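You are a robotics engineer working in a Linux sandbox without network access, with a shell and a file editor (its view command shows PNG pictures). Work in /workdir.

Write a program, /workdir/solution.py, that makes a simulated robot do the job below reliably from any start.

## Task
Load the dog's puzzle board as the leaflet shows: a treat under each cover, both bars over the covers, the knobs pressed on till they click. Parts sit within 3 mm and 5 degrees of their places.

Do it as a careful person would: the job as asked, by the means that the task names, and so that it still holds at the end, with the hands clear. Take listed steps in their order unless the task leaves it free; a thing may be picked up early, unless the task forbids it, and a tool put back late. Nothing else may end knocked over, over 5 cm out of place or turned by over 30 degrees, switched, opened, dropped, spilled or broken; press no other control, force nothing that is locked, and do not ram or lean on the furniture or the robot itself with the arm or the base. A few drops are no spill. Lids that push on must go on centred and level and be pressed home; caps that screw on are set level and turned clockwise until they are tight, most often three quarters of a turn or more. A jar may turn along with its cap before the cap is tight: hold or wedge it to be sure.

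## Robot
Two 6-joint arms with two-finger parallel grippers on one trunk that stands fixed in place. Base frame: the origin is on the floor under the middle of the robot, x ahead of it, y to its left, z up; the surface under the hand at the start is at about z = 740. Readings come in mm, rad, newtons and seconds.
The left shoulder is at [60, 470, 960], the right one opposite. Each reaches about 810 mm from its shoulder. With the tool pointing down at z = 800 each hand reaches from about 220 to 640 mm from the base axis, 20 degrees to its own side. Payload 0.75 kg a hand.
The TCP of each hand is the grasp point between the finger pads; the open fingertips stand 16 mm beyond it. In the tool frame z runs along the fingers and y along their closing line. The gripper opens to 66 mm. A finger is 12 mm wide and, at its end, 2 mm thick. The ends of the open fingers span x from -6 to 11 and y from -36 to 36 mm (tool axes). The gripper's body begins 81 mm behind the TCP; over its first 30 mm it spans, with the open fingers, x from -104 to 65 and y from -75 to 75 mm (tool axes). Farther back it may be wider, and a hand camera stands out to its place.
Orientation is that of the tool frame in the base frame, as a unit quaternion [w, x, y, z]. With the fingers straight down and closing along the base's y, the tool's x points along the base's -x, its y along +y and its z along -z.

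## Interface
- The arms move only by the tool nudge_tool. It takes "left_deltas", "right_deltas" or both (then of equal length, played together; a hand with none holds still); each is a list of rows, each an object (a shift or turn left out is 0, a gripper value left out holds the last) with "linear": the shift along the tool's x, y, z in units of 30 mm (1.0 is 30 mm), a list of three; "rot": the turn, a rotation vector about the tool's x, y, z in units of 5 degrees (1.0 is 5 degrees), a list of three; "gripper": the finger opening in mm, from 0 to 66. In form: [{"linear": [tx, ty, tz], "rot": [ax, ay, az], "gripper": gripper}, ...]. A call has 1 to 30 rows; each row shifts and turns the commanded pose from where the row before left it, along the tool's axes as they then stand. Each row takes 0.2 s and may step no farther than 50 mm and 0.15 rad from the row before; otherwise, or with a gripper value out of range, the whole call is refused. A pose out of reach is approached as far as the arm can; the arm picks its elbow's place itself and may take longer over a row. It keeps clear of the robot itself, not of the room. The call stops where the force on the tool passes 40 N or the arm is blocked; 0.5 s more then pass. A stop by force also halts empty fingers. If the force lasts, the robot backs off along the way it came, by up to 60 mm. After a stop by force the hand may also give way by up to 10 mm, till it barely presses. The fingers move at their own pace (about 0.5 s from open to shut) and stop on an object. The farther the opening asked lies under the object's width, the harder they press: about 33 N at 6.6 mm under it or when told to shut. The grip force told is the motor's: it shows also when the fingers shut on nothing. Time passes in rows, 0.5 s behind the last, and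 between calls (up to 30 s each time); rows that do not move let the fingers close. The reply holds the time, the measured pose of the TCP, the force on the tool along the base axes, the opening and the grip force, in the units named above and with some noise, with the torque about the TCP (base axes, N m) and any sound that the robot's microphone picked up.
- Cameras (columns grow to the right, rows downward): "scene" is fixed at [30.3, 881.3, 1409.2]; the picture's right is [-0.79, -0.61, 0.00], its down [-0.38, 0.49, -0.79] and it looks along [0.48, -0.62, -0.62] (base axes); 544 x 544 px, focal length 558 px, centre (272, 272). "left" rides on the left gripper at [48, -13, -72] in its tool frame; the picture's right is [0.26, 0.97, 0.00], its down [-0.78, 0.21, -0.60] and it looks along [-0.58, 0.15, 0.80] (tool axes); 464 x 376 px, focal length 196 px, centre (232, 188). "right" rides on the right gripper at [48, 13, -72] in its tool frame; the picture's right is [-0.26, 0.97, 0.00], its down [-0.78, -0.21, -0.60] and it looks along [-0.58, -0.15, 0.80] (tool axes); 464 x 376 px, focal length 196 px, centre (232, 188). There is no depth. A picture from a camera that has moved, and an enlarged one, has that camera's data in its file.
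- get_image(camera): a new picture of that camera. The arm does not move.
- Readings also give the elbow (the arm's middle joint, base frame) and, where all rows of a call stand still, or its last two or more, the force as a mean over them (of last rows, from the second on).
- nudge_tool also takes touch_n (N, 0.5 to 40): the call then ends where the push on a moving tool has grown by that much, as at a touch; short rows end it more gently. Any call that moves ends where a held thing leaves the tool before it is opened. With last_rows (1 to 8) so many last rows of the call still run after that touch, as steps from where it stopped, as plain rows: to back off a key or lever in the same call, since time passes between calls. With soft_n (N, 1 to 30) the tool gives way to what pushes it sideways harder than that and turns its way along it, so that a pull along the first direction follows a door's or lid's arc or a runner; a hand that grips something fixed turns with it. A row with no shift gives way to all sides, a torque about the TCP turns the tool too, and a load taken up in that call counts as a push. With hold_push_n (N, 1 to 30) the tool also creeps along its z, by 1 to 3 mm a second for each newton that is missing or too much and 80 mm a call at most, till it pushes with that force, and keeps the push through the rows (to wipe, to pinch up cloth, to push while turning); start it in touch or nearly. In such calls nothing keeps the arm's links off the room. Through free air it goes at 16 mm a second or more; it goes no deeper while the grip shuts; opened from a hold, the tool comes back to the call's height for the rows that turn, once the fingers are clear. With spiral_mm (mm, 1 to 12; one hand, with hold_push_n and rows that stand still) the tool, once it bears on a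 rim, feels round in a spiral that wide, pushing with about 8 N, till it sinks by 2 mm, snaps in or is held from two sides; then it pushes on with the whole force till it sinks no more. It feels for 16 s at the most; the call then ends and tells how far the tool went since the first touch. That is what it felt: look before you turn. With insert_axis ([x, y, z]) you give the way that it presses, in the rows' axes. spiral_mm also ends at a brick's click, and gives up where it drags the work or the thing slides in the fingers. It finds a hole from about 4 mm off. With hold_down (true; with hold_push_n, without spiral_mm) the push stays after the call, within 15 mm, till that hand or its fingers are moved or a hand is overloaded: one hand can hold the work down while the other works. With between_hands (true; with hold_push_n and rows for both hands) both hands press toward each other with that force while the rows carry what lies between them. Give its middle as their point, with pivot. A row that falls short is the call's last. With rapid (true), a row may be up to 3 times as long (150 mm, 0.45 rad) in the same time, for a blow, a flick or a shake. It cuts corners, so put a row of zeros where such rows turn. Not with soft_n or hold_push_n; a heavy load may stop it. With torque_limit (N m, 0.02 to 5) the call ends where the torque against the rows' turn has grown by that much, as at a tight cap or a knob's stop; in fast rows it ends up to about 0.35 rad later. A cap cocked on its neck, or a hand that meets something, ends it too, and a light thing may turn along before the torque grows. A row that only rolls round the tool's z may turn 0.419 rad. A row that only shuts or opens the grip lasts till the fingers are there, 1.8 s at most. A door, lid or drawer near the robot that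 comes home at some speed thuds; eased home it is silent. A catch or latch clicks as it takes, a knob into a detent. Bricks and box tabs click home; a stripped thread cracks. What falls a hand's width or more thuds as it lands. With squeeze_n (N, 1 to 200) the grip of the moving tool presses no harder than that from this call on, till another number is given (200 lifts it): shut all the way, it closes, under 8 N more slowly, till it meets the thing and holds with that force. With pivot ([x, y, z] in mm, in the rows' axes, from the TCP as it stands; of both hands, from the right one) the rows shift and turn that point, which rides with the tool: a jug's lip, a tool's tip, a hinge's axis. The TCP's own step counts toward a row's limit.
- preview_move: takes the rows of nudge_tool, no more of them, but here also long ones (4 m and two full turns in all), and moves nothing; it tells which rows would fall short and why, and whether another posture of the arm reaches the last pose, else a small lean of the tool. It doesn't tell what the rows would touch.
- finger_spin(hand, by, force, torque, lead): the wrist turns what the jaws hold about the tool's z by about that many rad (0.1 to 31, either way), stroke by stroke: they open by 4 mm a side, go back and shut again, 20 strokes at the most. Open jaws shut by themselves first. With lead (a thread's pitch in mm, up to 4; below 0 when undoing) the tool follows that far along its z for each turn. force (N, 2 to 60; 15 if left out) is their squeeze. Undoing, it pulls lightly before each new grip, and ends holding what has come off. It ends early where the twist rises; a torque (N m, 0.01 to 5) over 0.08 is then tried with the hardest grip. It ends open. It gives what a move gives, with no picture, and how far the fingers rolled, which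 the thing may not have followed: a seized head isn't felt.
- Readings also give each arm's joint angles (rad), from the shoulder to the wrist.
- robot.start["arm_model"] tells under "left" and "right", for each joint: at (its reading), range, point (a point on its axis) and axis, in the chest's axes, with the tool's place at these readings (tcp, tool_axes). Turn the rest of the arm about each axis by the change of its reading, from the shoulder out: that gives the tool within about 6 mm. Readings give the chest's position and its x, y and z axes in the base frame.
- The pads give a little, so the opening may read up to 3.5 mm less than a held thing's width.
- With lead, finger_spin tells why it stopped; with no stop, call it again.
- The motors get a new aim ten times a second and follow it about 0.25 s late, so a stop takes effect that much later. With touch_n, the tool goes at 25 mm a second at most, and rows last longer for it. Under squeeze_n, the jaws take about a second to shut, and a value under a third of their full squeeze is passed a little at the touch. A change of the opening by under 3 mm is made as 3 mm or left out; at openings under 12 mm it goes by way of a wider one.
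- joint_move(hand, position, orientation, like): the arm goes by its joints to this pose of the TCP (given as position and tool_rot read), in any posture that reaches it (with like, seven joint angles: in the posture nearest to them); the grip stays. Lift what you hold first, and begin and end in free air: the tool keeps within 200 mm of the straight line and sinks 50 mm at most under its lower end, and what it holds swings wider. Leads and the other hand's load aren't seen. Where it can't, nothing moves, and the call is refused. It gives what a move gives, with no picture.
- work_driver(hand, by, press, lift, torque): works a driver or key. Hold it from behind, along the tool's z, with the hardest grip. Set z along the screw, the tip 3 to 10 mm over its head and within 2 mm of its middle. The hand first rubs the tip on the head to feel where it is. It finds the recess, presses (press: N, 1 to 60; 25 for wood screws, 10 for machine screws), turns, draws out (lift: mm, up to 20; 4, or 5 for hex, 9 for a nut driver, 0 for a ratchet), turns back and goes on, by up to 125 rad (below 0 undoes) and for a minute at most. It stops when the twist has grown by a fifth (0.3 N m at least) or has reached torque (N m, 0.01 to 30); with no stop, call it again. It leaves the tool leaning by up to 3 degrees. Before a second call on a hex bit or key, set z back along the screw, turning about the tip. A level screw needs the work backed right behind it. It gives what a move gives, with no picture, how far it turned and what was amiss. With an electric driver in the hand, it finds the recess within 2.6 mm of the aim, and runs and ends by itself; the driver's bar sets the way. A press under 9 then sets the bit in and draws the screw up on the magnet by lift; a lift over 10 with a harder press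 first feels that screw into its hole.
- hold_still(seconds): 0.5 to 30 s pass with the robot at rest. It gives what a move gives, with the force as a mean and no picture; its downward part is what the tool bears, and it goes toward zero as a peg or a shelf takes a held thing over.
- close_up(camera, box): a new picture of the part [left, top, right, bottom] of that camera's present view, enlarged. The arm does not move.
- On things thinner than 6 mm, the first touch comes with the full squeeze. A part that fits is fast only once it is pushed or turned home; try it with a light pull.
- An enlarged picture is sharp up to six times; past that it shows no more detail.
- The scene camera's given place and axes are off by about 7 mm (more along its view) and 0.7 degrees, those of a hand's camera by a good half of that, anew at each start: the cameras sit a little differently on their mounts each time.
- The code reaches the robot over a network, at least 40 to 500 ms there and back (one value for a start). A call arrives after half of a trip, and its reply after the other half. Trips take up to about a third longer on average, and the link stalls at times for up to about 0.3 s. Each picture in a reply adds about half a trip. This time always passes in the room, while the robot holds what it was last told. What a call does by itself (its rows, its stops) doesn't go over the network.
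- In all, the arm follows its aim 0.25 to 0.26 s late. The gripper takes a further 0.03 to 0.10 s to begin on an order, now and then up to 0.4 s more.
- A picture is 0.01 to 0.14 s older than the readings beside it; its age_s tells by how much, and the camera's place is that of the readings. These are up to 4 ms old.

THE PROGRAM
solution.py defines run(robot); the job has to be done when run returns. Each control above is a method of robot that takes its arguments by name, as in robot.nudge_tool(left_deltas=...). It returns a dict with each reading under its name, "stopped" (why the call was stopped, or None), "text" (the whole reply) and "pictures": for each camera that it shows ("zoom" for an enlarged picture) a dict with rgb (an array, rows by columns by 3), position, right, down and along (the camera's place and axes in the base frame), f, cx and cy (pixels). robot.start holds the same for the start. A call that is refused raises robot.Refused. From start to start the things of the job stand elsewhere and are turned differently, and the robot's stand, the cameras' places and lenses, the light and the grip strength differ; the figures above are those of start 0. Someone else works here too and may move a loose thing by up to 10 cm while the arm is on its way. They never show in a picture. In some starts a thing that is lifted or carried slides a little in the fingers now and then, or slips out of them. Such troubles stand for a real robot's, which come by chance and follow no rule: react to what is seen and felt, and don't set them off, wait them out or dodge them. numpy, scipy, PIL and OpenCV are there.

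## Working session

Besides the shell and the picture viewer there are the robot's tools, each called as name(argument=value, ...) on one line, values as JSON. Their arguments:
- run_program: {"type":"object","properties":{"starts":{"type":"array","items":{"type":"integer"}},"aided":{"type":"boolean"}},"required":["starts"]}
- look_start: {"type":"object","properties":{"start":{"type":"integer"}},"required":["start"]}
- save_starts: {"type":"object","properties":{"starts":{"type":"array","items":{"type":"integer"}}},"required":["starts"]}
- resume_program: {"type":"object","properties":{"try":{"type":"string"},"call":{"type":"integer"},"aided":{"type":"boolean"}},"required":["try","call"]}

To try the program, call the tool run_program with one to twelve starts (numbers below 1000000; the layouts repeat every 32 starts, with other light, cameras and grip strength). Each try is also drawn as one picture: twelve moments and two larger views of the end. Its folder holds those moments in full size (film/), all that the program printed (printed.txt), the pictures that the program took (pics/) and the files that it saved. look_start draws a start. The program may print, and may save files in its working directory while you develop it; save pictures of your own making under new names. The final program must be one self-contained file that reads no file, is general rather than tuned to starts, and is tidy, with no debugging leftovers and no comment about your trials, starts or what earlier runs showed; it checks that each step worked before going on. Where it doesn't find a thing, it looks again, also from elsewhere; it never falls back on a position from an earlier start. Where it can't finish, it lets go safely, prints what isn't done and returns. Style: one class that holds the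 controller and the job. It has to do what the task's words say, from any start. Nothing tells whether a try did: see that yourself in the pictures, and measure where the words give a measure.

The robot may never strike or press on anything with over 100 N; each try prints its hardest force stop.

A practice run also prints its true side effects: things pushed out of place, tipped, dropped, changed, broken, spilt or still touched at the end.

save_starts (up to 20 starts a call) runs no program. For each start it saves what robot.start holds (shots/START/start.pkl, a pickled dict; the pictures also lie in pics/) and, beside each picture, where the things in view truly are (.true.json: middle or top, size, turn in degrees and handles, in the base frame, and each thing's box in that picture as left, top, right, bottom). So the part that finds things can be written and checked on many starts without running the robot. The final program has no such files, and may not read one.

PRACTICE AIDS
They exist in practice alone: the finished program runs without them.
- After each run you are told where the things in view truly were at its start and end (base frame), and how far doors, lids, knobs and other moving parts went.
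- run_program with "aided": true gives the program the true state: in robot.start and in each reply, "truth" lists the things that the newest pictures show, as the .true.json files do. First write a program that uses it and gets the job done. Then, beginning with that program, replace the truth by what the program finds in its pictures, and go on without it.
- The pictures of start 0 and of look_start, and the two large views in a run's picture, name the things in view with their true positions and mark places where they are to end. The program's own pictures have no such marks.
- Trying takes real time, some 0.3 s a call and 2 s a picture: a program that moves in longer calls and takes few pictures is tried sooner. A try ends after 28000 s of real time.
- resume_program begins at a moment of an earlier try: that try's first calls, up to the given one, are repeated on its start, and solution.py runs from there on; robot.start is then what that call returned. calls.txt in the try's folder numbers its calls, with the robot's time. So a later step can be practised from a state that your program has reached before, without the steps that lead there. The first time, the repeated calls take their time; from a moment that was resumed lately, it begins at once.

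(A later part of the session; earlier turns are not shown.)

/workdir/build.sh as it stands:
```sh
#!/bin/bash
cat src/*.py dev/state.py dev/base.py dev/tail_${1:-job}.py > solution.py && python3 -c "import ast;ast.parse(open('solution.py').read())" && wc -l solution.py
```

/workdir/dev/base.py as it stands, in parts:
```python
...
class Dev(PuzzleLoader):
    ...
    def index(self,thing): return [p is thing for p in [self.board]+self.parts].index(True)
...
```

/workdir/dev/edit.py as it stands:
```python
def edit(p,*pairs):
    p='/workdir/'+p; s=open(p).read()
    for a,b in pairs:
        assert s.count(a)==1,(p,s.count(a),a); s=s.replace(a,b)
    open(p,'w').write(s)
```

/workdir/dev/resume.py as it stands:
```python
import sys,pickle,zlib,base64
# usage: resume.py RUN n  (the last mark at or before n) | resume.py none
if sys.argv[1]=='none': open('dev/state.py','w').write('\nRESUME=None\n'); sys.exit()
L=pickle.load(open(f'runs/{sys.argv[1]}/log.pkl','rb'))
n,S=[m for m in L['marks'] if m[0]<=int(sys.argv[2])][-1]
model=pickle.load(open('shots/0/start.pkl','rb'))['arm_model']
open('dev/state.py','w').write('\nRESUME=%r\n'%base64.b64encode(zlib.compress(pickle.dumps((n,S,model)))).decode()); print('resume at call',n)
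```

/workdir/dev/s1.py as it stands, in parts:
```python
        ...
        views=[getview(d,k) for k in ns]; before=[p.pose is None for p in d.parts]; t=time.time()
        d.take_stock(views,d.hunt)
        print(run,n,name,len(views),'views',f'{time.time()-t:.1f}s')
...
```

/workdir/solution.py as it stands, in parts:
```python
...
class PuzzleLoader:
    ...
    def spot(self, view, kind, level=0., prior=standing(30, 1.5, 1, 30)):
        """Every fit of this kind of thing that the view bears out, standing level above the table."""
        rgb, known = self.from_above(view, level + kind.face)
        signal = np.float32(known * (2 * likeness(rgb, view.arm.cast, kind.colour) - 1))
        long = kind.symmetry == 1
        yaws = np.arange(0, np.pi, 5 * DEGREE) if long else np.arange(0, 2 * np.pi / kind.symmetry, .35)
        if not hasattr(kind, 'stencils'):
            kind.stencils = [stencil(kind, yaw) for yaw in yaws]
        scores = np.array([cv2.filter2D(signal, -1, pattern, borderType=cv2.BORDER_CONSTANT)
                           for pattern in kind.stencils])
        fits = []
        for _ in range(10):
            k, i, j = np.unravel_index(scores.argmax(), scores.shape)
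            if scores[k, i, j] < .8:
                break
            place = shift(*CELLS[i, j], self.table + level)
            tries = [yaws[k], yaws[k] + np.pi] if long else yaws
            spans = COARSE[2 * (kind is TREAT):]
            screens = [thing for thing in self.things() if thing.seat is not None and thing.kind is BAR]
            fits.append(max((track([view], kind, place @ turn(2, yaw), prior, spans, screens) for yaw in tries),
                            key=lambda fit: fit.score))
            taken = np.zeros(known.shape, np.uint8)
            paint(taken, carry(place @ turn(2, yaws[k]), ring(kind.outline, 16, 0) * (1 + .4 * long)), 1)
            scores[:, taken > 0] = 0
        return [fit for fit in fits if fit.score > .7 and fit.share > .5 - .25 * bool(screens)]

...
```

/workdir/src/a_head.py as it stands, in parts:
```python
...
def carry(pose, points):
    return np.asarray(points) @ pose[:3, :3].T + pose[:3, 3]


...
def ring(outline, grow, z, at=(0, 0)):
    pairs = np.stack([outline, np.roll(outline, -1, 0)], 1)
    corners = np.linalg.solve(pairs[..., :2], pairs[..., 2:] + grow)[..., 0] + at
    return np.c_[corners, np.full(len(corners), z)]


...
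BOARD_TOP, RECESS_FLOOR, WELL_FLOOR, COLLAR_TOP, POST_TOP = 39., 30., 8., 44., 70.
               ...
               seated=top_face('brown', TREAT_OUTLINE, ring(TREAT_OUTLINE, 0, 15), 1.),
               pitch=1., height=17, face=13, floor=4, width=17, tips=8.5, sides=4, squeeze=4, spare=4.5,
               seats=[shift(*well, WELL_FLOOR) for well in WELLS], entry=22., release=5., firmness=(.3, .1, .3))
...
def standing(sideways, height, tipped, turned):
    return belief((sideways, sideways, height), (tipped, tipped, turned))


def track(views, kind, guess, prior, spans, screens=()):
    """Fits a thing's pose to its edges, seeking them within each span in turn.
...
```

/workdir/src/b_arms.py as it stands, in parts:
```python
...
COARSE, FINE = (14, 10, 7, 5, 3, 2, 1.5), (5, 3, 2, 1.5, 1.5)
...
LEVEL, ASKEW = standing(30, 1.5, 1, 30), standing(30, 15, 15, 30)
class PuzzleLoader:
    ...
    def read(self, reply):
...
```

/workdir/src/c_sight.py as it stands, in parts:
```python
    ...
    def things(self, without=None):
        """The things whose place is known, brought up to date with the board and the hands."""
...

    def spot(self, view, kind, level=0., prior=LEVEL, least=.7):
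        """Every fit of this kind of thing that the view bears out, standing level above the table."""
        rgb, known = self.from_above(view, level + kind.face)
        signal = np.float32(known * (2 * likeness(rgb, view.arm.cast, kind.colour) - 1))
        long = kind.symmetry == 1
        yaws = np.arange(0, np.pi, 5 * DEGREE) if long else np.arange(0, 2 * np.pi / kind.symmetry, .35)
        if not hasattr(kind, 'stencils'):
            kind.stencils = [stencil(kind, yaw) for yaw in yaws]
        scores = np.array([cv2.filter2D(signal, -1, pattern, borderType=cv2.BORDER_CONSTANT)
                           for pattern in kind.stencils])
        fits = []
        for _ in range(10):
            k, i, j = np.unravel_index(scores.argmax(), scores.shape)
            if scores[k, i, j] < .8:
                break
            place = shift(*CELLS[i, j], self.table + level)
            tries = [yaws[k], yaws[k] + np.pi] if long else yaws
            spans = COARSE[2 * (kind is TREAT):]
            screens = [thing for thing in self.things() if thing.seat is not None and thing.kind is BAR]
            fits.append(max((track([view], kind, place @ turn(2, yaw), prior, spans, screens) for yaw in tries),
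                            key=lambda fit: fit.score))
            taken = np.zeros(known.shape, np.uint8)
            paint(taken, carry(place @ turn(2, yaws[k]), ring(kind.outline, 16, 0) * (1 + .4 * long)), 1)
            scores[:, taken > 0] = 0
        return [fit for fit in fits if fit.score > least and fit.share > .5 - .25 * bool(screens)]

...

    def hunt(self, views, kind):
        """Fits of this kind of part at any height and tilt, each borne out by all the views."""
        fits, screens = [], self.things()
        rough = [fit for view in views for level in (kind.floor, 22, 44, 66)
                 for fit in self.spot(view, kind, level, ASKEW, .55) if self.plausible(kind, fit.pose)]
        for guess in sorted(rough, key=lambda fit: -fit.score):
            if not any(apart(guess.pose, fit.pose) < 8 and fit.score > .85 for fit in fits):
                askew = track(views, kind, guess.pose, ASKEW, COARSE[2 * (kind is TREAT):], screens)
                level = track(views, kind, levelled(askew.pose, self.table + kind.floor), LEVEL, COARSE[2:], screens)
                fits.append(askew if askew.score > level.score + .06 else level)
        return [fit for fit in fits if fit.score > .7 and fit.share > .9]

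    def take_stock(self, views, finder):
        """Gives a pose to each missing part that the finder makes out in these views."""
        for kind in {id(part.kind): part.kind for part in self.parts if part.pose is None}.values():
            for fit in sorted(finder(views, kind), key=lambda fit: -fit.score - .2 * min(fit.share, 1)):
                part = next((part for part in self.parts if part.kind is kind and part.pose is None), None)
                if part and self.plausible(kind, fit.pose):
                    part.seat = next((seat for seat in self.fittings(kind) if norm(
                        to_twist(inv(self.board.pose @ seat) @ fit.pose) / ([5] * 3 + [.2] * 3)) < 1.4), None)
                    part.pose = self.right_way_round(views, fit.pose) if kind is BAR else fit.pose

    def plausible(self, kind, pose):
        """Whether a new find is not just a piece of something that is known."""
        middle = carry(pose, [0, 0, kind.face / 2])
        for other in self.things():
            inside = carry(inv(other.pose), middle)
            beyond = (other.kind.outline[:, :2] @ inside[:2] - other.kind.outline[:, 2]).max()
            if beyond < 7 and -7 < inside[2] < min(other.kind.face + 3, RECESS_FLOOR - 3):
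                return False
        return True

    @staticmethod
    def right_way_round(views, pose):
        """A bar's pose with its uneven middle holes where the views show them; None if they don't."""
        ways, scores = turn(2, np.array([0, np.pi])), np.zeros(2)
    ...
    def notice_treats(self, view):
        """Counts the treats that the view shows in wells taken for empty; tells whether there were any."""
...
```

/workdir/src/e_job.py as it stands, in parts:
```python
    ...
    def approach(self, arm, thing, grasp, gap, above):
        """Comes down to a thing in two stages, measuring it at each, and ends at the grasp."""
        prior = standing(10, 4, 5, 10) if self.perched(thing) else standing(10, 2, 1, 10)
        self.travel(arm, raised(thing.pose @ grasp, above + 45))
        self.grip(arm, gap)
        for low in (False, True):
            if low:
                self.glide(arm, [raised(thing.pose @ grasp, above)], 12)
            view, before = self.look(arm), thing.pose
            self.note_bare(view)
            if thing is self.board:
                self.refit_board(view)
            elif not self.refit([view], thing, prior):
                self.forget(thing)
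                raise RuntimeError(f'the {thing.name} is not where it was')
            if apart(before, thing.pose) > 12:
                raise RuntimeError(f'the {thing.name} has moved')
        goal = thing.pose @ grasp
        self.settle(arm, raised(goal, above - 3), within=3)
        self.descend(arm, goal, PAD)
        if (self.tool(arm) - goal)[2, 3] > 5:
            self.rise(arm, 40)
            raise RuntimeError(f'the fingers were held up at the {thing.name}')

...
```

View /workdir/tmp/a.png

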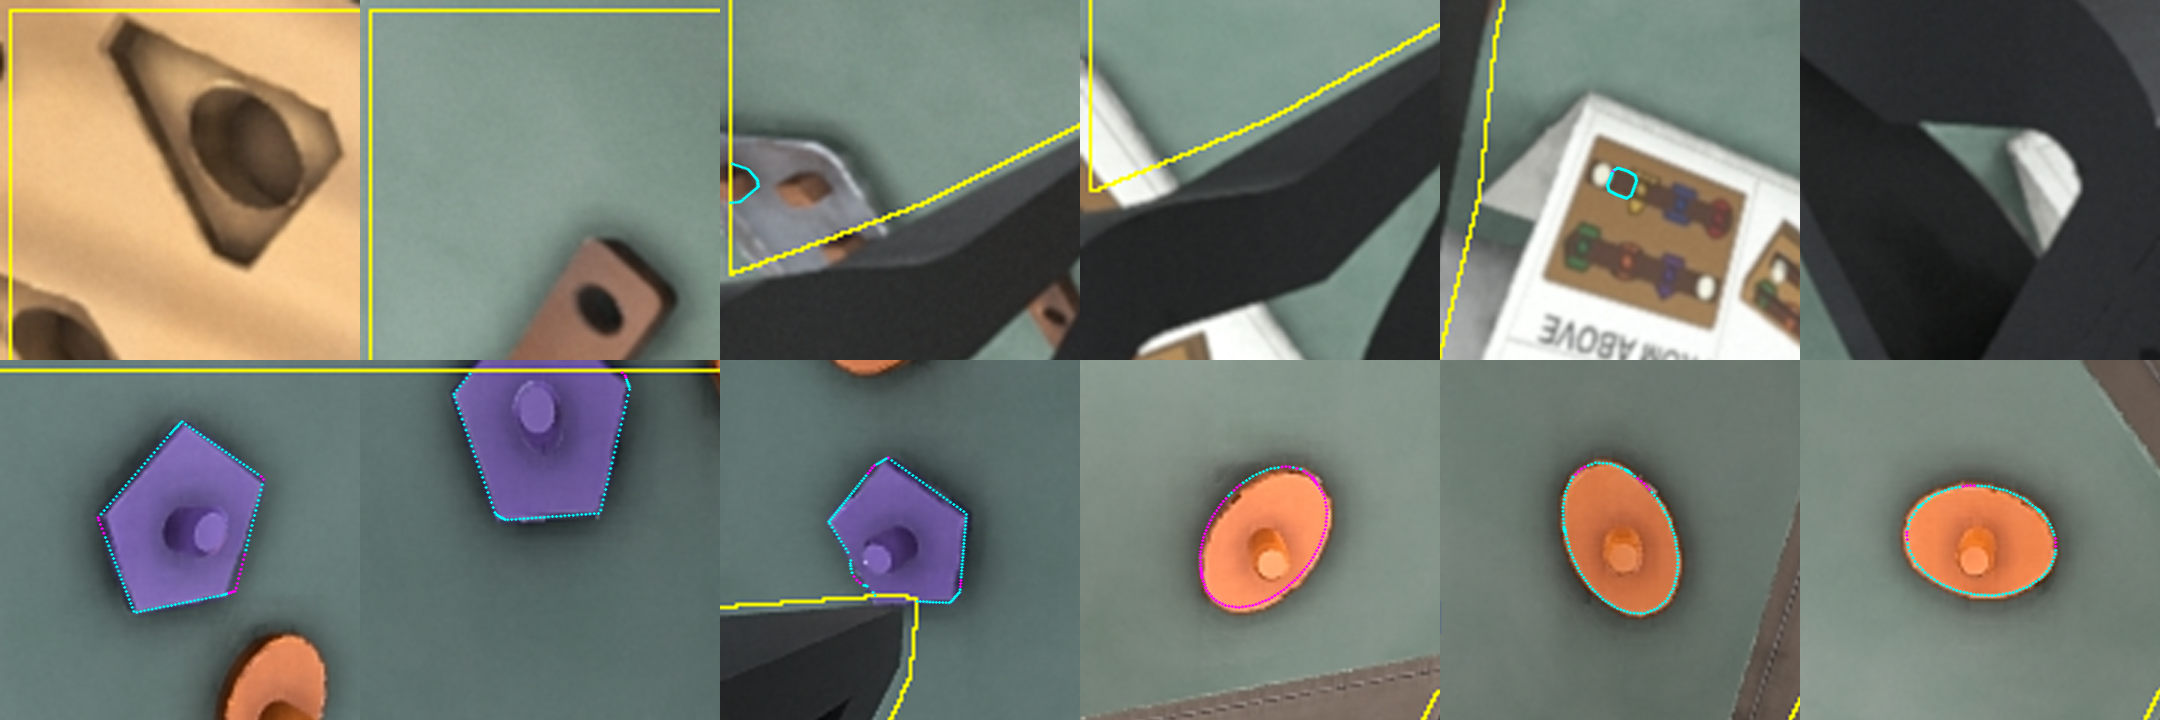

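```bash
cd /workdir && python3 - <<'E'
exec(open('dev/edit.py').read())
s=open('src/c_sight.py').read()
a=s.index("    def hunt("); b=s.index("    def take_stock(")
s=s[:a]+'''    def hunt(self, views, kind):
        """Fits of this kind of part at any height and tilt, scored by how well all views bear them out."""
        fits, screens = [], self.things()
        for level, prior in ((kind.floor, LEVEL), (BOARD_TOP, LEVEL), (12, ASKEW), (36, ASKEW), (60, ASKEW)):
            for fit in (fit for view in views for fit in self.spot(view, kind, level, prior)):
                if self.plausible(kind, fit.pose):
                    checks = [track([view], kind, fit.pose, standing(3, 3, 1, 2), FINE, screens) for view in views]
                    scores = [check.score - norm((check.pose - fit.pose)[:3, 3]) / 60
                              for check in checks if check.visible > .4]
                    if len(scores) > (level != kind.floor):
                        fit.score = np.mean(scores) - .07 * (prior is ASKEW)
                        fits.append(fit)
        return [fit for fit in fits if fit.score > .62]

'''+s[b:]
open('src/c_sight.py','w').write(s)
edit('src/c_sight.py',("def spot(self, view, kind, level=0., prior=LEVEL, least=.7):","def spot(self, view, kind, level=0., prior=LEVEL):"),
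("fit.score > least and fit.share > .5 - .25","fit.score > .7 and fit.share > .5 - .25"),
('''        """Whether a new find is not just a piece of something that is known."""
''','''        """Whether a new find is within reach, and not just a piece of something that is known."""
'''),
("""                return False
        return True

    @staticmethod
    def right_way""","""                return False
        corners = carry(pose, ring(kind.outline, 0, 0))[:, :2] @ [1, 1j]
        return abs(np.subtract.outer(corners, self.shoulders)).min() < 735

    @staticmethod
    def right_way"""))
s=open('dev/s1.py').read().replace("        d.take_stock(views,d.hunt)","        for v in views: d.notice_treats(v)\n        d.take_stock(views,d.hunt)")
open('dev/s1.py','w').write(s)
E
python3 dev/s1.py 021_start0 021_start1 021_start2 021_start4
```

```text
021_start0 312 treat 3 views 5.5s
    found treat [ 470.6 -431.2  752.8] yaw -21 tilt 0 seat False | true ([471.0, -433.0, 748.0], 70.0, 0)
021_start0 319 square cover 3 views 5.6s
    found square cover [768.5 437.7 759.5] yaw 49 tilt 0 seat False | true ([771.0, 435.0, 759.0], 139.0, 0)
    missing hexagon cover
021_start0 327 hexagon cover 3 views 3.5s
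    found hexagon cover [500.0 641.1 759.0] yaw 9 tilt 0 seat False | true ([504.0, 640.0, 759.0], -110.0, 0)
021_start0 366 pentagon cover 3 views 3.5s
    found pentagon cover [369.2 354.3 757.0] yaw 23 tilt 0 seat False | true ([372.0, 350.0, 759.0], 167.0, 0)
021_start0 373 oval cover 3 views 3.8s
    found oval cover [346.6 434.3 757.9] yaw 74 tilt 0 seat False | true ([349.0, 434.0, 759.0], -105.0, 0)
021_start0 585 square cover 3 views 4.3s
    found square cover [427.7 247.0 758.8] yaw 27 tilt 0 seat False | true ([429.0, 246.0, 759.0], -154.0, 0)
021_start1 106 treat 3 views 0.0s
    found treat [250.0  -5.3 756.1] yaw -6 tilt 0 seat True | true ([254.0, -5.0, 757.0], -5.0, 0)
021_start1 113 oval cover 3 views 7.1s
    found oval cover [505.0 486.8 757.4] yaw -8 tilt 0 seat False | true ([505.0, 489.0, 759.0], -9.0, 0)
    found knob [707.7 414.1 753.1] yaw -7 tilt 0 seat False | true ([710.0, 416.0, 753.0], 1.0, 0)
021_start1 238 treat 3 views 11.7s
    found treat [243.1 -81.6 752.1] yaw 87 tilt 0 seat False | true ([247.0, -80.0, 748.0], -6.0, 0)
021_start1 245 triangle cover 3 views 8.1s
    found triangle cover [470.7 268.0 757.6] yaw 21 tilt 0 seat False | true ([480.0, 269.0, 759.0], -99.0, 0)
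    found oval cover [502.7 487.3 757.9] yaw -6 tilt 1 seat False | true ([505.0, 489.0, 759.0], -9.0, 0)
021_start1 544 bar 3 views 11.6s
    found bar [ 473.5 -155.8  748.2] yaw -7 tilt 1 seat False | true ([478.0, -154.0, 747.0], -7.0, 0)
021_start1 574 bar 3 views 11.8s
    found bar [ 426.9 -164.8  747.5] yaw -12 tilt 1 seat False | true ([431.0, -163.0, 747.0], -12.0, 0)
021_start1 595 bar 3 views 11.4s
    found bar [ 451.3 -125.3  747.9] yaw -13 tilt 1 seat False | true None
021_start2 268 treat 3 views 11.1s
    found treat [ 386.7 -198.1  753.4] yaw 6 tilt 0 seat False | true ([385.0, -197.0, 748.0], -82.0, 0)
021_start2 496 triangle cover 3 views 4.8s
    found triangle cover [382.5 223.6 759.8] yaw 0 tilt 0 seat False | true ([385.0, 223.0, 759.0], -119.0, 0)
021_start2 565 bar 3 views 8.9s
    found bar [365.4 -27.1 790.8] yaw -10 tilt 0 seat True | true ([363.0, -23.0, 790.0], -10.0, 0)
021_start2 571 bar 3 views 10.5s
    found bar [364.5 -25.1 788.9] yaw -11 tilt 1 seat True | true ([363.0, -23.0, 790.0], -10.0, 0)
021_start2 582 bar 12 views 37.2s
    found bar [365.4 -27.1 790.8] yaw -10 tilt 0 seat True | true ([363.0, -23.0, 790.0], -10.0, 0)
    found bar [ 770.0 -420.7  748.0] yaw -93 tilt 1 seat False | true ([768.0, -417.0, 747.0], -93.0, 0)
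021_start4 442 oval cover 3 views 4.5s
    found oval cover [478.1 501.9 758.5] yaw 40 tilt 0 seat False | true ([478.0, 501.0, 759.0], -141.0, 0)
021_start4 552 oval cover 3 views 4.2s
    found oval cover [486.5 453.4 757.7] yaw -164 tilt 0 seat False | true ([486.0, 452.0, 759.0], -162.0, 0)
021_start4 619 bar 3 views 11.9s
    found bar [638.0 -85.3 749.3] yaw -108 tilt 1 seat False | true ([639.0, -83.0, 747.0], -108.0, 0)
021_start4 631 bar 3 views 11.4s
    found bar [638.3 -86.0 748.8] yaw -108 tilt 1 seat False | true ([639.0, -83.0, 747.0], -108.0, 0)
021_start4 641 bar 3 views 11.7s
    found bar [638.2 -85.9 749.0] yaw -108 tilt 1 seat False | true ([639.0, -83.0, 747.0], -108.0, 0)
```

```bash
cd /workdir && python3 - <<'E'
exec(open('dev/edit.py').read())
edit('src/a_head.py',("face=13, floor=4,","face=13, floor=3,"))
edit('src/e_job.py',("else standing(10, 2, 1, 10)","else standing(10, 1.3, 1, 10)"))
E
cat > dev/lint.py <<'E'
import dis,builtins,types,re,glob
src=''.join(open(f).read() for f in sorted(glob.glob('src/*.py'))); G={}; code=compile(src,'x','exec'); exec(code,G); used=set()
def walk(c):
    for i in dis.get_instructions(c):
        if i.opname in('LOAD_GLOBAL','LOAD_NAME'):
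            used.add(i.argval)
            if i.argval not in G and not hasattr(builtins,i.argval): print('undefined',i.argval,c.co_name)
    for k in c.co_consts:
        if isinstance(k,types.CodeType): walk(k)
walk(code)
print('unused globals',[g for g in G if g not in used and not g.startswith('__')])
C=G['PuzzleLoader']; attrs=set(re.findall(r'self\.(\w+)',src)); sets=set(re.findall(r'self\.(\w+)(?:, [\w.]+)* = ',src))|set(re.findall(r', self\.(\w+) = ',src))
print('unknown self attrs',[a for a in attrs if not hasattr(C,a) and a not in sets],'unused methods',[m for m in vars(C) if m not in attrs and not m.startswith('__')])
print('long lines',[(i+1,len(l)) for i,l in enumerate(src.split('\n')) if len(l)>120])
E
python3 dev/lint.py; python3 dev/resume.py none; ./build.sh job
```

```text
unused globals ['PuzzleLoader']
unknown self attrs [] unused methods ['work']
long lines []
1557 solution.py
```

run_program(starts=[34,36,3,5,6,9], aided=true)

```text
start 34: the program ran to its end; ended at 1514 s after 682 calls; force stops 0; side effects: none; picture: runs/022_start34/film.png
truly, at the start (base frame, mm): puzzle board middle [527.0, -41.0, 775.0], turned 4.0 degrees; dog treat middle [557.0, -343.0, 752.0], turned -89.0 degrees; dog treat middle [552.0, -391.0, 752.0], turned -108.0 degrees; dog treat middle [605.0, -348.0, 752.0], turned -92.0 degrees; dog treat middle [599.0, -396.0, 752.0], turned -81.0 degrees; dog treat middle [652.0, -353.0, 752.0], turned -101.0 degrees; dog treat middle [647.0, -401.0, 752.0], turned -86.0 degrees; round cover middle [555.0, 331.0, 759.0], turned -99.0 degrees; square cover middle [531.0, 500.0, 759.0], turned 94.0 degrees; triangle cover middle [773.0, 379.0, 759.0], turned -8.0 degrees; hexagon cover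 middle [504.0, 152.0, 759.0], turned -127.0 degrees; oval cover middle [662.0, 400.0, 759.0], turned -143.0 degrees; pentagon cover middle [419.0, 361.0, 759.0], turned 9.0 degrees; lock bar middle [614.0, -204.0, 747.0], turned 4.0 degrees; lock bar middle [768.0, -417.0, 747.0], turned -93.0 degrees; lock knob middle [481.0, 289.0, 753.0], turned -25.0 degrees
truly, at the end (base frame, mm): puzzle board middle [359.0, -1.0, 775.0], turned -2.0 degrees; round cover middle [253.0, -42.0, 789.0], turned -153.0 degrees; square cover middle [328.0, -46.0, 789.0], turned -2.0 degrees; triangle cover middle [399.0, -50.0, 789.0], turned 118.0 degrees; hexagon cover middle [467.0, 42.0, 789.0], turned -122.0 degrees; oval cover middle [391.0, 44.0, 789.0], turned 180.0 degrees; pentagon cover middle [315.0, 50.0, 789.0], turned -2.0 degrees; lock bar middle [364.0, -47.0, 790.0], turned -2.0 degrees; lock bar middle [356.0, 46.0, 790.0], turned 178.0 degrees; lock knob middle [245.0, 50.0, 811.0], turned -82.0 degrees; lock knob middle [474.0, -51.0, 811.0], turned -177.0 degrees; treat tray middle [595.0, -374.0, 746.0], turned -96.0 degrees
Setback: a part has slipped out of the left hand.
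The puzzle board is loaded.
cpu 153 t 1513.4 fitted 16

start 36: the program ran to its end; ended at 1218 s after 682 calls; force stops 0; side effects: none; picture: runs/022_start36/film.png
truly, at the start (base frame, mm): puzzle board middle [398.0, -10.0, 775.0], turned 107.0 degrees; dog treat middle [408.0, -413.0, 752.0], turned -86.0 degrees; dog treat middle [405.0, -461.0, 752.0], turned -105.0 degrees; dog treat middle [456.0, -416.0, 752.0], turned -89.0 degrees; dog treat middle [453.0, -464.0, 752.0], turned -78.0 degrees; dog treat middle [504.0, -419.0, 752.0], turned -98.0 degrees; dog treat middle [501.0, -467.0, 752.0], turned -83.0 degrees; round cover middle [517.0, 355.0, 759.0], turned 164.0 degrees; square cover middle [409.0, 376.0, 759.0], turned -67.0 degrees; triangle cover middle [579.0, 221.0, 759.0], turned 39.0 degrees; hexagon cover middle [386.0, 289.0, 759.0], turned -154.0 degrees; oval cover middle [749.0, 312.0, 759.0], turned 103.0 degrees; pentagon cover middle [648.0, 481.0, 759.0], turned -82.0 degrees; lock bar middle [639.0, -84.0, 747.0], turned -108.0 degrees; lock bar middle [394.0, -288.0, 747.0], turned -177.0 degrees; lock knob middle [593.0, 340.0, 753.0], turned -90.0 degrees
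truly, at the end (base frame, mm): puzzle board middle [295.0, 12.0, 775.0], turned 92.0 degrees; round cover middle [344.0, -92.0, 789.0], turned 57.0 degrees; square cover middle [342.0, -16.0, 789.0], turned -179.0 degrees; triangle cover middle [343.0, 64.0, 789.0], turned -30.0 degrees; hexagon cover middle [247.0, 116.0, 789.0], turned 152.0 degrees; oval cover middle [249.0, 41.0, 789.0], turned -89.0 degrees; pentagon cover middle [253.0, -36.0, 789.0], turned -124.0 degrees; lock bar middle [340.0, 19.0, 790.0], turned 91.0 degrees; lock bar middle [249.0, 6.0, 790.0], turned -88.0 degrees; lock knob middle [338.0, 129.0, 811.0], turned -146.0 degrees; lock knob middle [253.0, -105.0, 811.0], turned -71.0 degrees; treat tray middle [455.0, -440.0, 746.0], turned -93.0 degrees
The puzzle board is loaded.
cpu 143 t 1217.6 fitted 16

start 3: the program ran to its end; ended at 1375 s after 661 calls; force stops 0; side effects: none; picture: runs/022_start3/film.png
truly, at the start (base frame, mm): puzzle board middle [540.0, 58.0, 775.0], turned -90.0 degrees; dog treat middle [482.0, -292.0, 752.0], turned -96.0 degrees; dog treat middle [472.0, -339.0, 752.0], turned -115.0 degrees; dog treat middle [529.0, -303.0, 752.0], turned -99.0 degrees; dog treat middle [519.0, -350.0, 752.0], turned -88.0 degrees; dog treat middle [576.0, -314.0, 752.0], turned -108.0 degrees; dog treat middle [565.0, -360.0, 752.0], turned -93.0 degrees; round cover middle [593.0, 299.0, 759.0], turned -101.0 degrees; square cover middle [447.0, 362.0, 759.0], turned -115.0 degrees; triangle cover middle [543.0, 429.0, 759.0], turned 20.0 degrees; hexagon cover middle [653.0, 452.0, 759.0], turned -150.0 degrees; oval cover middle [490.0, 562.0, 759.0], turned 169.0 degrees;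 pentagon cover middle [341.0, 467.0, 759.0], turned 153.0 degrees; lock bar middle [503.0, -139.0, 747.0], turned 175.0 degrees; lock bar middle [555.0, -200.0, 747.0], turned 180.0 degrees; lock knob middle [752.0, 377.0, 753.0], turned 79.0 degrees
truly, at the end (base frame, mm): puzzle board middle [344.0, 59.0, 775.0], turned -72.0 degrees; round cover middle [268.0, 145.0, 789.0], turned -148.0 degrees; square cover middle [291.0, 73.0, 789.0], turned -161.0 degrees; triangle cover middle [311.0, 4.0, 789.0], turned 48.0 degrees; hexagon cover middle [421.0, -28.0, 789.0], turned 167.0 degrees; oval cover middle [398.0, 45.0, 789.0], turned 109.0 degrees; pentagon cover middle [373.0, 114.0, 789.0], turned 144.0 degrees; lock bar middle [388.0, 77.0, 790.0], turned 109.0 degrees; lock bar middle [303.0, 39.0, 790.0], turned -71.0 degrees; lock knob middle [352.0, 183.0, 811.0], turned 97.0 degrees; lock knob middle [337.0, -66.0, 811.0], turned -127.0 degrees; treat tray middle [524.0, -326.0, 746.0], turned -103.0 degrees
Setback: the triangle cover is not where it was.
The puzzle board is loaded.
cpu 138 t 1374.8 fitted 16

start 5: the program ran to its end; ended at 1422 s after 689 calls; force stops 0; side effects: none; picture: runs/022_start5/film.png
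truly, at the start (base frame, mm): puzzle board middle [451.0, -32.0, 775.0], turned -76.0 degrees; dog treat middle [596.0, -439.0, 752.0], turned -52.0 degrees; dog treat middle [621.0, -480.0, 752.0], turned -71.0 degrees; dog treat middle [637.0, -414.0, 752.0], turned -55.0 degrees; dog treat middle [662.0, -455.0, 752.0], turned -44.0 degrees; dog treat middle [678.0, -389.0, 752.0], turned -64.0 degrees; dog treat middle [703.0, -430.0, 752.0], turned -49.0 degrees; round cover middle [603.0, 229.0, 759.0], turned 104.0 degrees; square cover middle [479.0, 250.0, 759.0], turned 149.0 degrees; triangle cover middle [348.0, 211.0, 759.0], turned 164.0 degrees; hexagon cover middle [431.0, 401.0, 759.0], turned 142.0 degrees; oval cover middle [610.0, 396.0, 759.0], turned 175.0 degrees; pentagon cover middle [619.0, 487.0, 759.0], turned -84.0 degrees; lock bar middle [565.0, -235.0, 747.0], turned 0.0 degrees; lock bar middle [463.0, -294.0, 747.0], turned -179.0 degrees; lock knob middle [672.0, 176.0, 753.0], turned 10.0 degrees
truly, at the end (base frame, mm): puzzle board middle [313.0, -7.0, 775.0], turned -95.0 degrees; round cover middle [277.0, 103.0, 789.0], turned 99.0 degrees; square cover middle [270.0, 27.0, 789.0], turned 84.0 degrees; triangle cover middle [260.0, -53.0, 789.0], turned 145.0 degrees; hexagon cover middle [350.0, -117.0, 789.0], turned 25.0 degrees; oval cover middle [356.0, -42.0, 789.0], turned 87.0 degrees; pentagon cover middle [364.0, 31.0, 789.0], turned -168.0 degrees; lock bar middle [359.0, -7.0, 790.0], turned 85.0 degrees; lock bar middle [267.0, -9.0, 790.0], turned -95.0 degrees; lock knob middle [257.0, -118.0, 811.0], turned -49.0 degrees; lock knob middle [369.0, 104.0, 811.0], turned -33.0 degrees; treat tray middle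 [650.0, -434.0, 746.0], turned -59.0 degrees
Setback: the pentagon cover is not where it was.
Setback: the knob does not sit right.
The puzzle board is loaded.
cpu 121 t 1422.3 fitted 16

start 6: the program ran to its end; ended at 1289 s after 673 calls; force stops 0; side effects: none; picture: runs/022_start6/film.png
truly, at the start (base frame, mm): puzzle board middle [554.0, 65.0, 775.0], turned -99.0 degrees; dog treat middle [583.0, -284.0, 752.0], turned -100.0 degrees; dog treat middle [629.0, -298.0, 752.0], turned -103.0 degrees; dog treat middle [615.0, -344.0, 752.0], turned -92.0 degrees; dog treat middle [675.0, -312.0, 752.0], turned -112.0 degrees; dog treat middle [661.0, -358.0, 752.0], turned -97.0 degrees; round cover middle [518.0, 440.0, 759.0], turned -62.0 degrees; square cover middle [531.0, 282.0, 759.0], turned -138.0 degrees; triangle cover middle [628.0, 393.0, 759.0], turned 61.0 degrees; hexagon cover middle [445.0, 555.0, 759.0], turned -124.0 degrees; oval cover middle [723.0, 451.0, 759.0], turned -25.0 degrees; pentagon cover middle [343.0, 364.0, 759.0], turned 13.0 degrees; lock bar middle [560.0, -179.0, 747.0], turned -5.0 degrees; lock bar middle [341.0, -266.0, 747.0], turned 87.0 degrees; lock knob middle [395.0, 217.0, 753.0], turned -40.0 degrees; lock knob middle [668.0, 279.0, 753.0], turned 179.0 degrees
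truly, at the end (base frame, mm): puzzle board middle [433.0, 33.0, 775.0], turned -65.0 degrees; round cover middle [346.0, 110.0, 789.0], turned -68.0 degrees; square cover middle [378.0, 41.0, 789.0], turned -155.0 degrees; triangle cover middle [405.0, -24.0, 789.0], turned 55.0 degrees; hexagon cover middle [518.0, -44.0, 789.0], turned 115.0 degrees; oval cover middle [486.0, 25.0, 789.0], turned -65.0 degrees; pentagon cover middle [455.0, 97.0, 789.0], turned 6.0 degrees; lock bar middle [472.0, 56.0, 790.0], turned 115.0 degrees; lock bar middle [392.0, 9.0, 790.0], turned -65.0 degrees; lock knob middle [426.0, 158.0, 811.0], turned -25.0 degrees; lock knob middle [440.0, -91.0, 811.0], turned 178.0 degrees; treat tray middle [622.0, -321.0, 746.0], turned -107.0 degrees
Setback: a part has slipped out of the left hand.
Setback: the knob did not go in.
Setback: the right arm fell short.
The puzzle board is loaded.
cpu 127 t 1288.8 fitted 16

start 9: the program ran to its end; ended at 1308 s after 668 calls; force stops 0; side effects: none; picture: runs/022_start9/film.png
truly, at the start (base frame, mm): puzzle board middle [514.0, -34.0, 775.0], turned 10.0 degrees; dog treat middle [503.0, -424.0, 752.0], turned -78.0 degrees; dog treat middle [508.0, -472.0, 752.0], turned -97.0 degrees; dog treat middle [551.0, -420.0, 752.0], turned -81.0 degrees; dog treat middle [555.0, -468.0, 752.0], turned -70.0 degrees; dog treat middle [599.0, -415.0, 752.0], turned -90.0 degrees; dog treat middle [603.0, -463.0, 752.0], turned -75.0 degrees; round cover middle [365.0, 327.0, 759.0], turned -171.0 degrees; square cover middle [747.0, 385.0, 759.0], turned 137.0 degrees; triangle cover middle [502.0, 445.0, 759.0], turned -102.0 degrees; hexagon cover middle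 [644.0, 247.0, 759.0], turned 105.0 degrees; oval cover middle [587.0, 450.0, 759.0], turned 71.0 degrees; pentagon cover middle [409.0, 445.0, 759.0], turned -177.0 degrees; lock bar middle [486.0, -211.0, 747.0], turned 4.0 degrees; lock bar middle [546.0, -310.0, 747.0], turned 167.0 degrees; lock knob middle [672.0, 166.0, 753.0], turned 171.0 degrees
truly, at the end (base frame, mm): puzzle board middle [351.0, 10.0, 775.0], turned 1.0 degrees; round cover middle [246.0, -39.0, 789.0], turned -166.0 degrees; square cover middle [322.0, -38.0, 789.0], turned 91.0 degrees; triangle cover middle [403.0, -39.0, 789.0], turned -119.0 degrees; hexagon cover middle [456.0, 57.0, 789.0], turned 60.0 degrees; oval cover middle [379.0, 55.0, 789.0], turned 1.0 degrees; pentagon cover middle [303.0, 52.0, 789.0], turned 147.0 degrees; lock bar middle [357.0, -38.0, 790.0], turned 2.0 degrees; lock bar middle [345.0, 54.0, 790.0], turned -179.0 degrees; lock knob middle [468.0, -34.0, 811.0], turned 148.0 degrees; lock knob middle [234.0, 53.0, 811.0], turned 74.0 degrees; treat tray middle [553.0, -444.0, 746.0], turned -85.0 degrees
Setback: the board is not where it was.
The puzzle board is loaded.
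cpu 149 t 1307.8 fitted 16
```

```bash
cd /workdir; for s in 34 36 3 5 6 9; do echo == $s; grep -E "SETBACK|DRAG|SLID|FOUND|FORGOT|SETDOWN|SEARCH|TEXT" runs/022_start$s/log.txt | cut -c1-190; done
```

```text
== 34
DRAG board [529.5 -43.1 741.1] 3 213 (array([-29.2, -45.4]), array([-130.1,   45.1]), array([424.2, -19.8]), -10)
DRAG board [437.0 -29.9 741.0] -10 117 (array([-44.8,  45.0]), array([-107.2,    8.1]), array([356.7,  -1.3]), -3)
DRAG board [363.9   1.2 741.1] -2 55 None
   [153] gauge SLID treat 0.00 [ 0.1 -0.0  0.0  0.0  0.2 -0.1] 0.83 [  6.8   0.1 -13.0  -0.2   6.4  -2.1]
[153] SETDOWN treat
[160] SEARCH treat [ 383.4 -186.0  746.2] 0
   FOUND treat (array([ 390.2, -187.7,  743.5]), -8, 0)
   [259] gauge SLID treat 0.41 [0.2 0.0 0.1 0.0 0.6 0.2] 0.78 [-0.7 -0.1  5.8  0.1 -0.6 -0.4]
   [292] TEXT stopped in row 11 (left hand): it sank and bears again, or is held from two sides | the left tool went since the first touch: [-0.2, 0.9, -6.7]
   [350] TEXT stopped in row 12 (left hand): it sank and bears again, or is held from two sides | the left tool went since the first touch: [-0.5, -0.3, -7.5]
[430] SETDOWN triangle cover
   [431] TEXT stopped in row 30 (left hand): the held thing left the tool | 
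[432] SETBACK a part has slipped out of the left hand
[432] SEARCH triangle cover [388.4 216.4 757.3] 0
   FOUND triangle cover (array([401.1, 239.5, 739.6]), -15, 0)
   [458] TEXT stopped in row 12 (left hand): it sank and bears again, or is held from two sides | the left tool went since the first touch: [0.5, 1.2, -9.0]
DRAG bar [ 769.5 -420.6  741.5] -93 231 (array([110.9,  -5.0]), array([  4.6, -79.2]), array([ 720.5, -426.8]), -109)
[513] SEARCH bar [ 720.5 -426.8  741.1] 0
   FOUND bar (array([ 732.7, -433.6,  741.6]), -117, 0)
DRAG bar [ 732.7 -433.6  741.6] -117 194 (array([111.1,  -0.2]), array([ 22.4, -24.4]), array([ 711.4, -445.6]), -121)
[530] SEARCH bar [ 711.4 -445.6  741.1] 0
   FOUND bar (array([ 715.1, -447.8,  742.0]), -125, 0)
[548] SETDOWN bar
[555] SEARCH bar [ 435.2 -344.0  740.2] 0
   FOUND bar (array([ 433.9, -344.3,  741.0]), 94, 1)
   [614] gauge SLID knob 0.80 [-0.0 -0.4  0.8 -0.1 -0.6  0.4] 0.91 [-1.3 -0.1  3.4 -0.0  2.8  0.5]
   [623] TEXT stopped in row 12 (left hand): it sank and bears again, or is held from two sides | the left tool went since the first touch: [-0.1, 0.7, -1.5] | heard: snap
   [655] TEXT stopped in row 10 (left hand): it sank and bears again, or is held from two sides | the left tool went since the first touch: [-0.6, 0.3, -6.2]
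   [674] TEXT  | heard: snap
== 36
DRAG board [399.0  -9.4 742.2] 107 94 (array([-44.5,  44.0]), array([ 79.0, 126.0]), array([288.8,  12.9]), 90)
DRAG board [298.8  12.9 742.0] 91 45 None
   [199] gauge SLID treat 0.68 [ 0.1  0.0  0.1 -0.1  0.3  0.4] 0.90 [  3.2   0.2  -0.6  -0.1 -14.8  -0.8]
[199] SETDOWN treat
[206] SEARCH treat [ 464.9 -352.6  741.0] 0
   FOUND treat (array([ 462.8, -351.3,  744.8]), -16, 0)
   [252] gauge SLID treat 0.85 [-0.1  0.0 -0.0 -0.1 -0.1  0.0] 0.95 [  2.0   0.2  -1.3  -0.1 -15.4   0.3]
[252] SETDOWN treat
[260] SEARCH treat [ 394.8 -209.0  738.3] 0
   FOUND treat (array([ 393.2, -207.3,  744.9]), 46, 0)
   [376] TEXT stopped in row 12 (left hand): it sank and bears again, or is held from two sides | the left tool went since the first touch: [0.2, -1.2, -5.1]
   [443] TEXT stopped in row 12 (left hand): it sank and bears again, or is held from two sides | the left tool went since the first touch: [0.4, -1.6, -7.4]
[527] SETDOWN bar
[534] SEARCH bar [ 396.2 -201.8  741.0] 0
   FOUND bar (array([ 397.8, -202.2,  741.8]), -12, 1)
   [563] TEXT stopped in row 12 (right hand): it sank and bears again, or is held from two sides | the right tool went since the first touch: [-0.5, -4.1, -25.3]
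   [595] TEXT  | the left tool went since the first touch: [-4.5, 1.6, 0.0]
   [615] TEXT  | heard: snap
   [633] gauge SLID knob 0.58 [-0.7  0.5 -1.0 -0.1 -0.1  1.7] 0.71 [ 0.2  0.0 -4.4 -0.1  1.5  0.5]
[633] SETDOWN knob
[640] SEARCH knob [493.9 503.1 742.9] 0
   FOUND knob (array([493.5, 499.3, 743.4]), 2, 0)
   [671] TEXT stopped in row 12 (left hand): it sank and bears again, or is held from two sides | the left tool went since the first touch: [-0.3, 0.2, -3.6] | heard: snap
== 3
DRAG board [533.6  55.8 740.4] -90 223 (array([-104.5,  -44.0]), array([ -37.7, -143.3]), array([436.3, 106.8]), -74)
DRAG board [442.4 107.5 741.0] -72 178 (array([-44.0,  47.5]), array([  -7.5, -128.3]), array([349.3,  74.1]), -59)
DRAG board [358.9  85.4 741.0] -59 102 (array([106.6,  46.2]), array([ 22.8, -95.3]), array([322.4,  50.6]), -73)
DRAG board [339.0  57.8 740.9] -71 78 None
   [242] gauge SLID treat 0.77 [ 0.4  0.0  0.2  0.0  1.0 -0.3] 0.87 [ 2.3 -0.0 -0.9  0.1 -5.8 -0.4]
[242] SETDOWN treat
[250] SEARCH treat [233.4 -67.1 739.3] 0
   FOUND treat (array([230.9, -69.5, 743.1]), 29, 0)
[313] SETBACK the triangle cover is not where it was
[313] SEARCH triangle cover [540.0 421.4 740.1] 0
   FOUND triangle cover (array([564.7, 496.5, 738.3]), 20, 0)
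   FORGOT oval cover False
[320] SEARCH oval cover [486.0 561.0 738.4] 0
   FOUND oval cover (array([485.3, 560.7, 738.9]), -12, 0)
[517] SETDOWN bar
[523] SEARCH bar [ 414.4 -242.5  739.6] 0
   FOUND bar (array([ 414.2, -242.2,  740.3]), -128, 1)
   [584] TEXT  | the left tool went since the first touch: [-0.5, 1.6, -2.9]
   [602] TEXT  | heard: snap
   [635] TEXT  | the left tool went since the first touch: [-0.3, 1.4, -1.1]
   [653] TEXT  | heard: snap
== 5
DRAG board [449.9 -28.0 740.6] -75 135 (array([ 44.7, -43.9]), array([ -93.9, -163.9]), array([303.8,   0.3]), -97)
DRAG board [315.1  -1.0 741.0] -95 49 None
   [89] gauge SLID treat 0.63 [ 0.1 -0.0  0.1  0.0  0.3  0.4] 0.78 [  2.2   0.1 -10.4   0.2  25.7  -0.6]
[89] SETDOWN treat
[96] SEARCH treat [ 482.0 -396.0  746.0] 0
   FOUND treat (array([ 483.3, -384.9,  743.3]), -7, 0)
   [241] gauge SLID treat 0.80 [ 0.2 -0.0  0.1  0.0  0.6  1.4] 1.00 [ 1.5 -0.0 -0.7 -0.0 -4.4 -0.5]
[296] SETBACK the pentagon cover is not where it was
[296] SEARCH pentagon cover [610.0 493.9 740.4] 0
   FOUND pentagon cover (array([679.0, 493.1, 739.3]), 53, 0)
   [357] TEXT stopped in row 12 (left hand): it sank and bears again, or is held from two sides | the left tool went since the first touch: [2.2, -0.9, -5.9]
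   [390] TEXT stopped in row 12 (left hand): it sank and bears again, or is held from two sides | the left tool went since the first touch: [-0.2, -1.3, -6.9]
   [427] TEXT stopped in row 12 (left hand): it sank and bears again, or is held from two sides | the left tool went since the first touch: [-4.6, 5.0, -7.5]
   [552] TEXT stopped in row 12 (left hand): it sank and bears again, or is held from two sides | the left tool went since the first touch: [2.3, -4.2, -5.6]
[562] SETBACK the knob does not sit right
   [586] TEXT  | the right tool went since the first touch: [-2.3, -1.0, -0.4]
   [604] TEXT  | heard: snap
[625] SETDOWN knob
[632] SEARCH knob [440.3 246.0 738.8] 0
   FOUND knob (array([438.8, 245.2, 741.6]), -1, 0)
   [662] TEXT  | the left tool went since the first touch: [-4.8, 2.0, -0.4]
   [681] TEXT  | heard: snap
== 6
DRAG board [553.0  64.6 740.5] -99 248 (array([-29.5, -45.1]), array([ 47.2, -33.9]), array([527.7,  40.0]), -94)
DRAG board [538.3  48.9 741.1] -95 225 (array([-104.7,  -43.7]), array([  52.0, -139.1]), array([453.0,  38.2]), -72)
DRAG board [462.6  47.5 741.3] -70 149 (array([-27.6, -45.1]), array([ 11.6, -67.3]), array([420.0,  26.3]), -66)
DRAG board [433.6  32.6 741.5] -67 119 None
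   [166] gauge SLID treat 0.82 [ 0.2  0.0  0.1 -0.0  0.3  0.5] 0.97 [ 1.7  0.2 -1.9 -0.1 -2.2  1.0]
[240] SETDOWN treat
[249] SEARCH treat [223.8  37.6 741.1] 0
   FOUND treat (array([223.9,  39.1, 742.7]), 26, 0)
   [291] TEXT stopped in row 5 (left hand): the held thing left the tool | heard: thud
[292] SETBACK a part has slipped out of the left hand
[292] SEARCH round cover [515.2 393.2 838.2] 0
   FOUND round cover (array([538.3, 423.3, 739.8]), -2, 0)
   [435] TEXT stopped in row 12 (left hand): it sank and bears again, or is held from two sides | the left tool went since the first touch: [-1.8, 1.5, -7.3]
[524] SETDOWN bar
   [531] TEXT  | right hand out of reach, approached as far as the arm can: row 1 (row 1: the arm would meet the robot's body; short by 4.0 mm and 0.0 rad)
[534] SEARCH bar [252.9  59.6 752.9] 0
   FOUND bar (array([251.9,  59.2, 741.8]), 95, 1)
   [569] TEXT stopped in row 12 (left hand): it sank and bears again, or is held from two sides | the left tool went since the first touch: [0.0, 0.0, -4.9]
   [602] TEXT  | the left tool went since the first touch: [-4.3, 1.6, -0.5]
   [622] TEXT  | heard: snap
   [649] TEXT stopped in row 12 (left hand): it sank and bears again, or is held from two sides | the left tool went since the first touch: [-0.8, 1.3, -2.1]
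[651] SETBACK the knob did not go in
   [660] TEXT  | the left tool went since the first touch: [-1.4, 1.1, -5.3] | heard: snap
[667] SETBACK the right arm fell short
== 9
DRAG board [513.5 -33.5 740.9] 9 191 (array([-29.1, -45.4]), array([-179.9,   82.6]), array([356.1,   1.9]), -12)
[66] SETBACK the board is not where it was
DRAG board [461.7  27.5 741.1] 11 137 (array([-104.2,  -44.4]), array([-145.6,   29.6]), array([343.1,   6.9]), 0)
DRAG board [354.7   6.1 740.7] 0 50 None
[85] SEARCH oval cover None 0
   FOUND oval cover (array([593.8, 451.1, 740.6]), 71, 0)
   [121] gauge SLID treat 0.78 [-0.1  0.0 -0.0 -0.2 -0.2  0.6] 1.00 [-0.6  0.3  0.6 -0.3  1.2  0.7]
   [145] gauge SLID treat 0.69 [ 0.1  0.0  0.0 -0.1  0.2 -0.4] 0.86 [-0.6  0.2  3.9 -0.2 -8.7 -0.3]
   [149] gauge SLID treat 0.69 [ 0.0  0.0  0.0 -0.1  0.3 -0.6] 0.93 [ 2.2  0.1 -3.8 -0.2 -3.1 -1.0]
[158] SEARCH treat [325.1 -40.7 753.6] 0
   FOUND treat (array([325.7, -40.1, 747.8]), 0, 0)
   [177] gauge SLID treat 0.72 [-0.0  0.0 -0.0 -0.2 -0.1  0.4] 0.95 [-3.3  0.3  3.5 -0.2 11.2  1.1]
   [222] gauge SLID treat 0.76 [ 0.0  0.0  0.0 -0.3 -0.0  1.9] 1.00 [-2.2  0.4  3.1 -0.4  6.6  1.2]
[244] SETDOWN treat
[252] SEARCH treat [ 354.0 -139.8  739.4] 0
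   FOUND treat (array([ 350.9, -138.7,  743.6]), -18, 0)
   [270] gauge SLID treat 0.64 [-0.1  0.0 -0.0 -0.3 -0.5  3.3] 0.78 [-2.7  0.0  7.1 -0.0 -6.1  2.6]
[270] SETDOWN treat
[276] SEARCH treat [ 306.5 -147.6  738.5] 0
   FOUND treat (array([ 303.4, -146.5,  743.3]), 75, 0)
[296] SETDOWN treat
[304] SEARCH treat [469.8 301.1 738.7] 0
   FOUND treat (array([473.0, 304.9, 743.4]), 51, 0)
   [473] TEXT stopped in row 12 (left hand): it sank and bears again, or is held from two sides | the left tool went since the first touch: [1.3, -3.2, -6.1]
   [503] TEXT stopped in row 12 (left hand): it sank and bears again, or is held from two sides | the left tool went since the first touch: [0.3, -0.5, -10.1]
   [594] TEXT  | the left tool went since the first touch: [-1.9, 1.6, -0.2]
   [611] TEXT  | heard: snap
   [643] TEXT  | the left tool went since the first touch: [-4.2, 4.2, -2.2]
   [660] TEXT  | heard: snap
```

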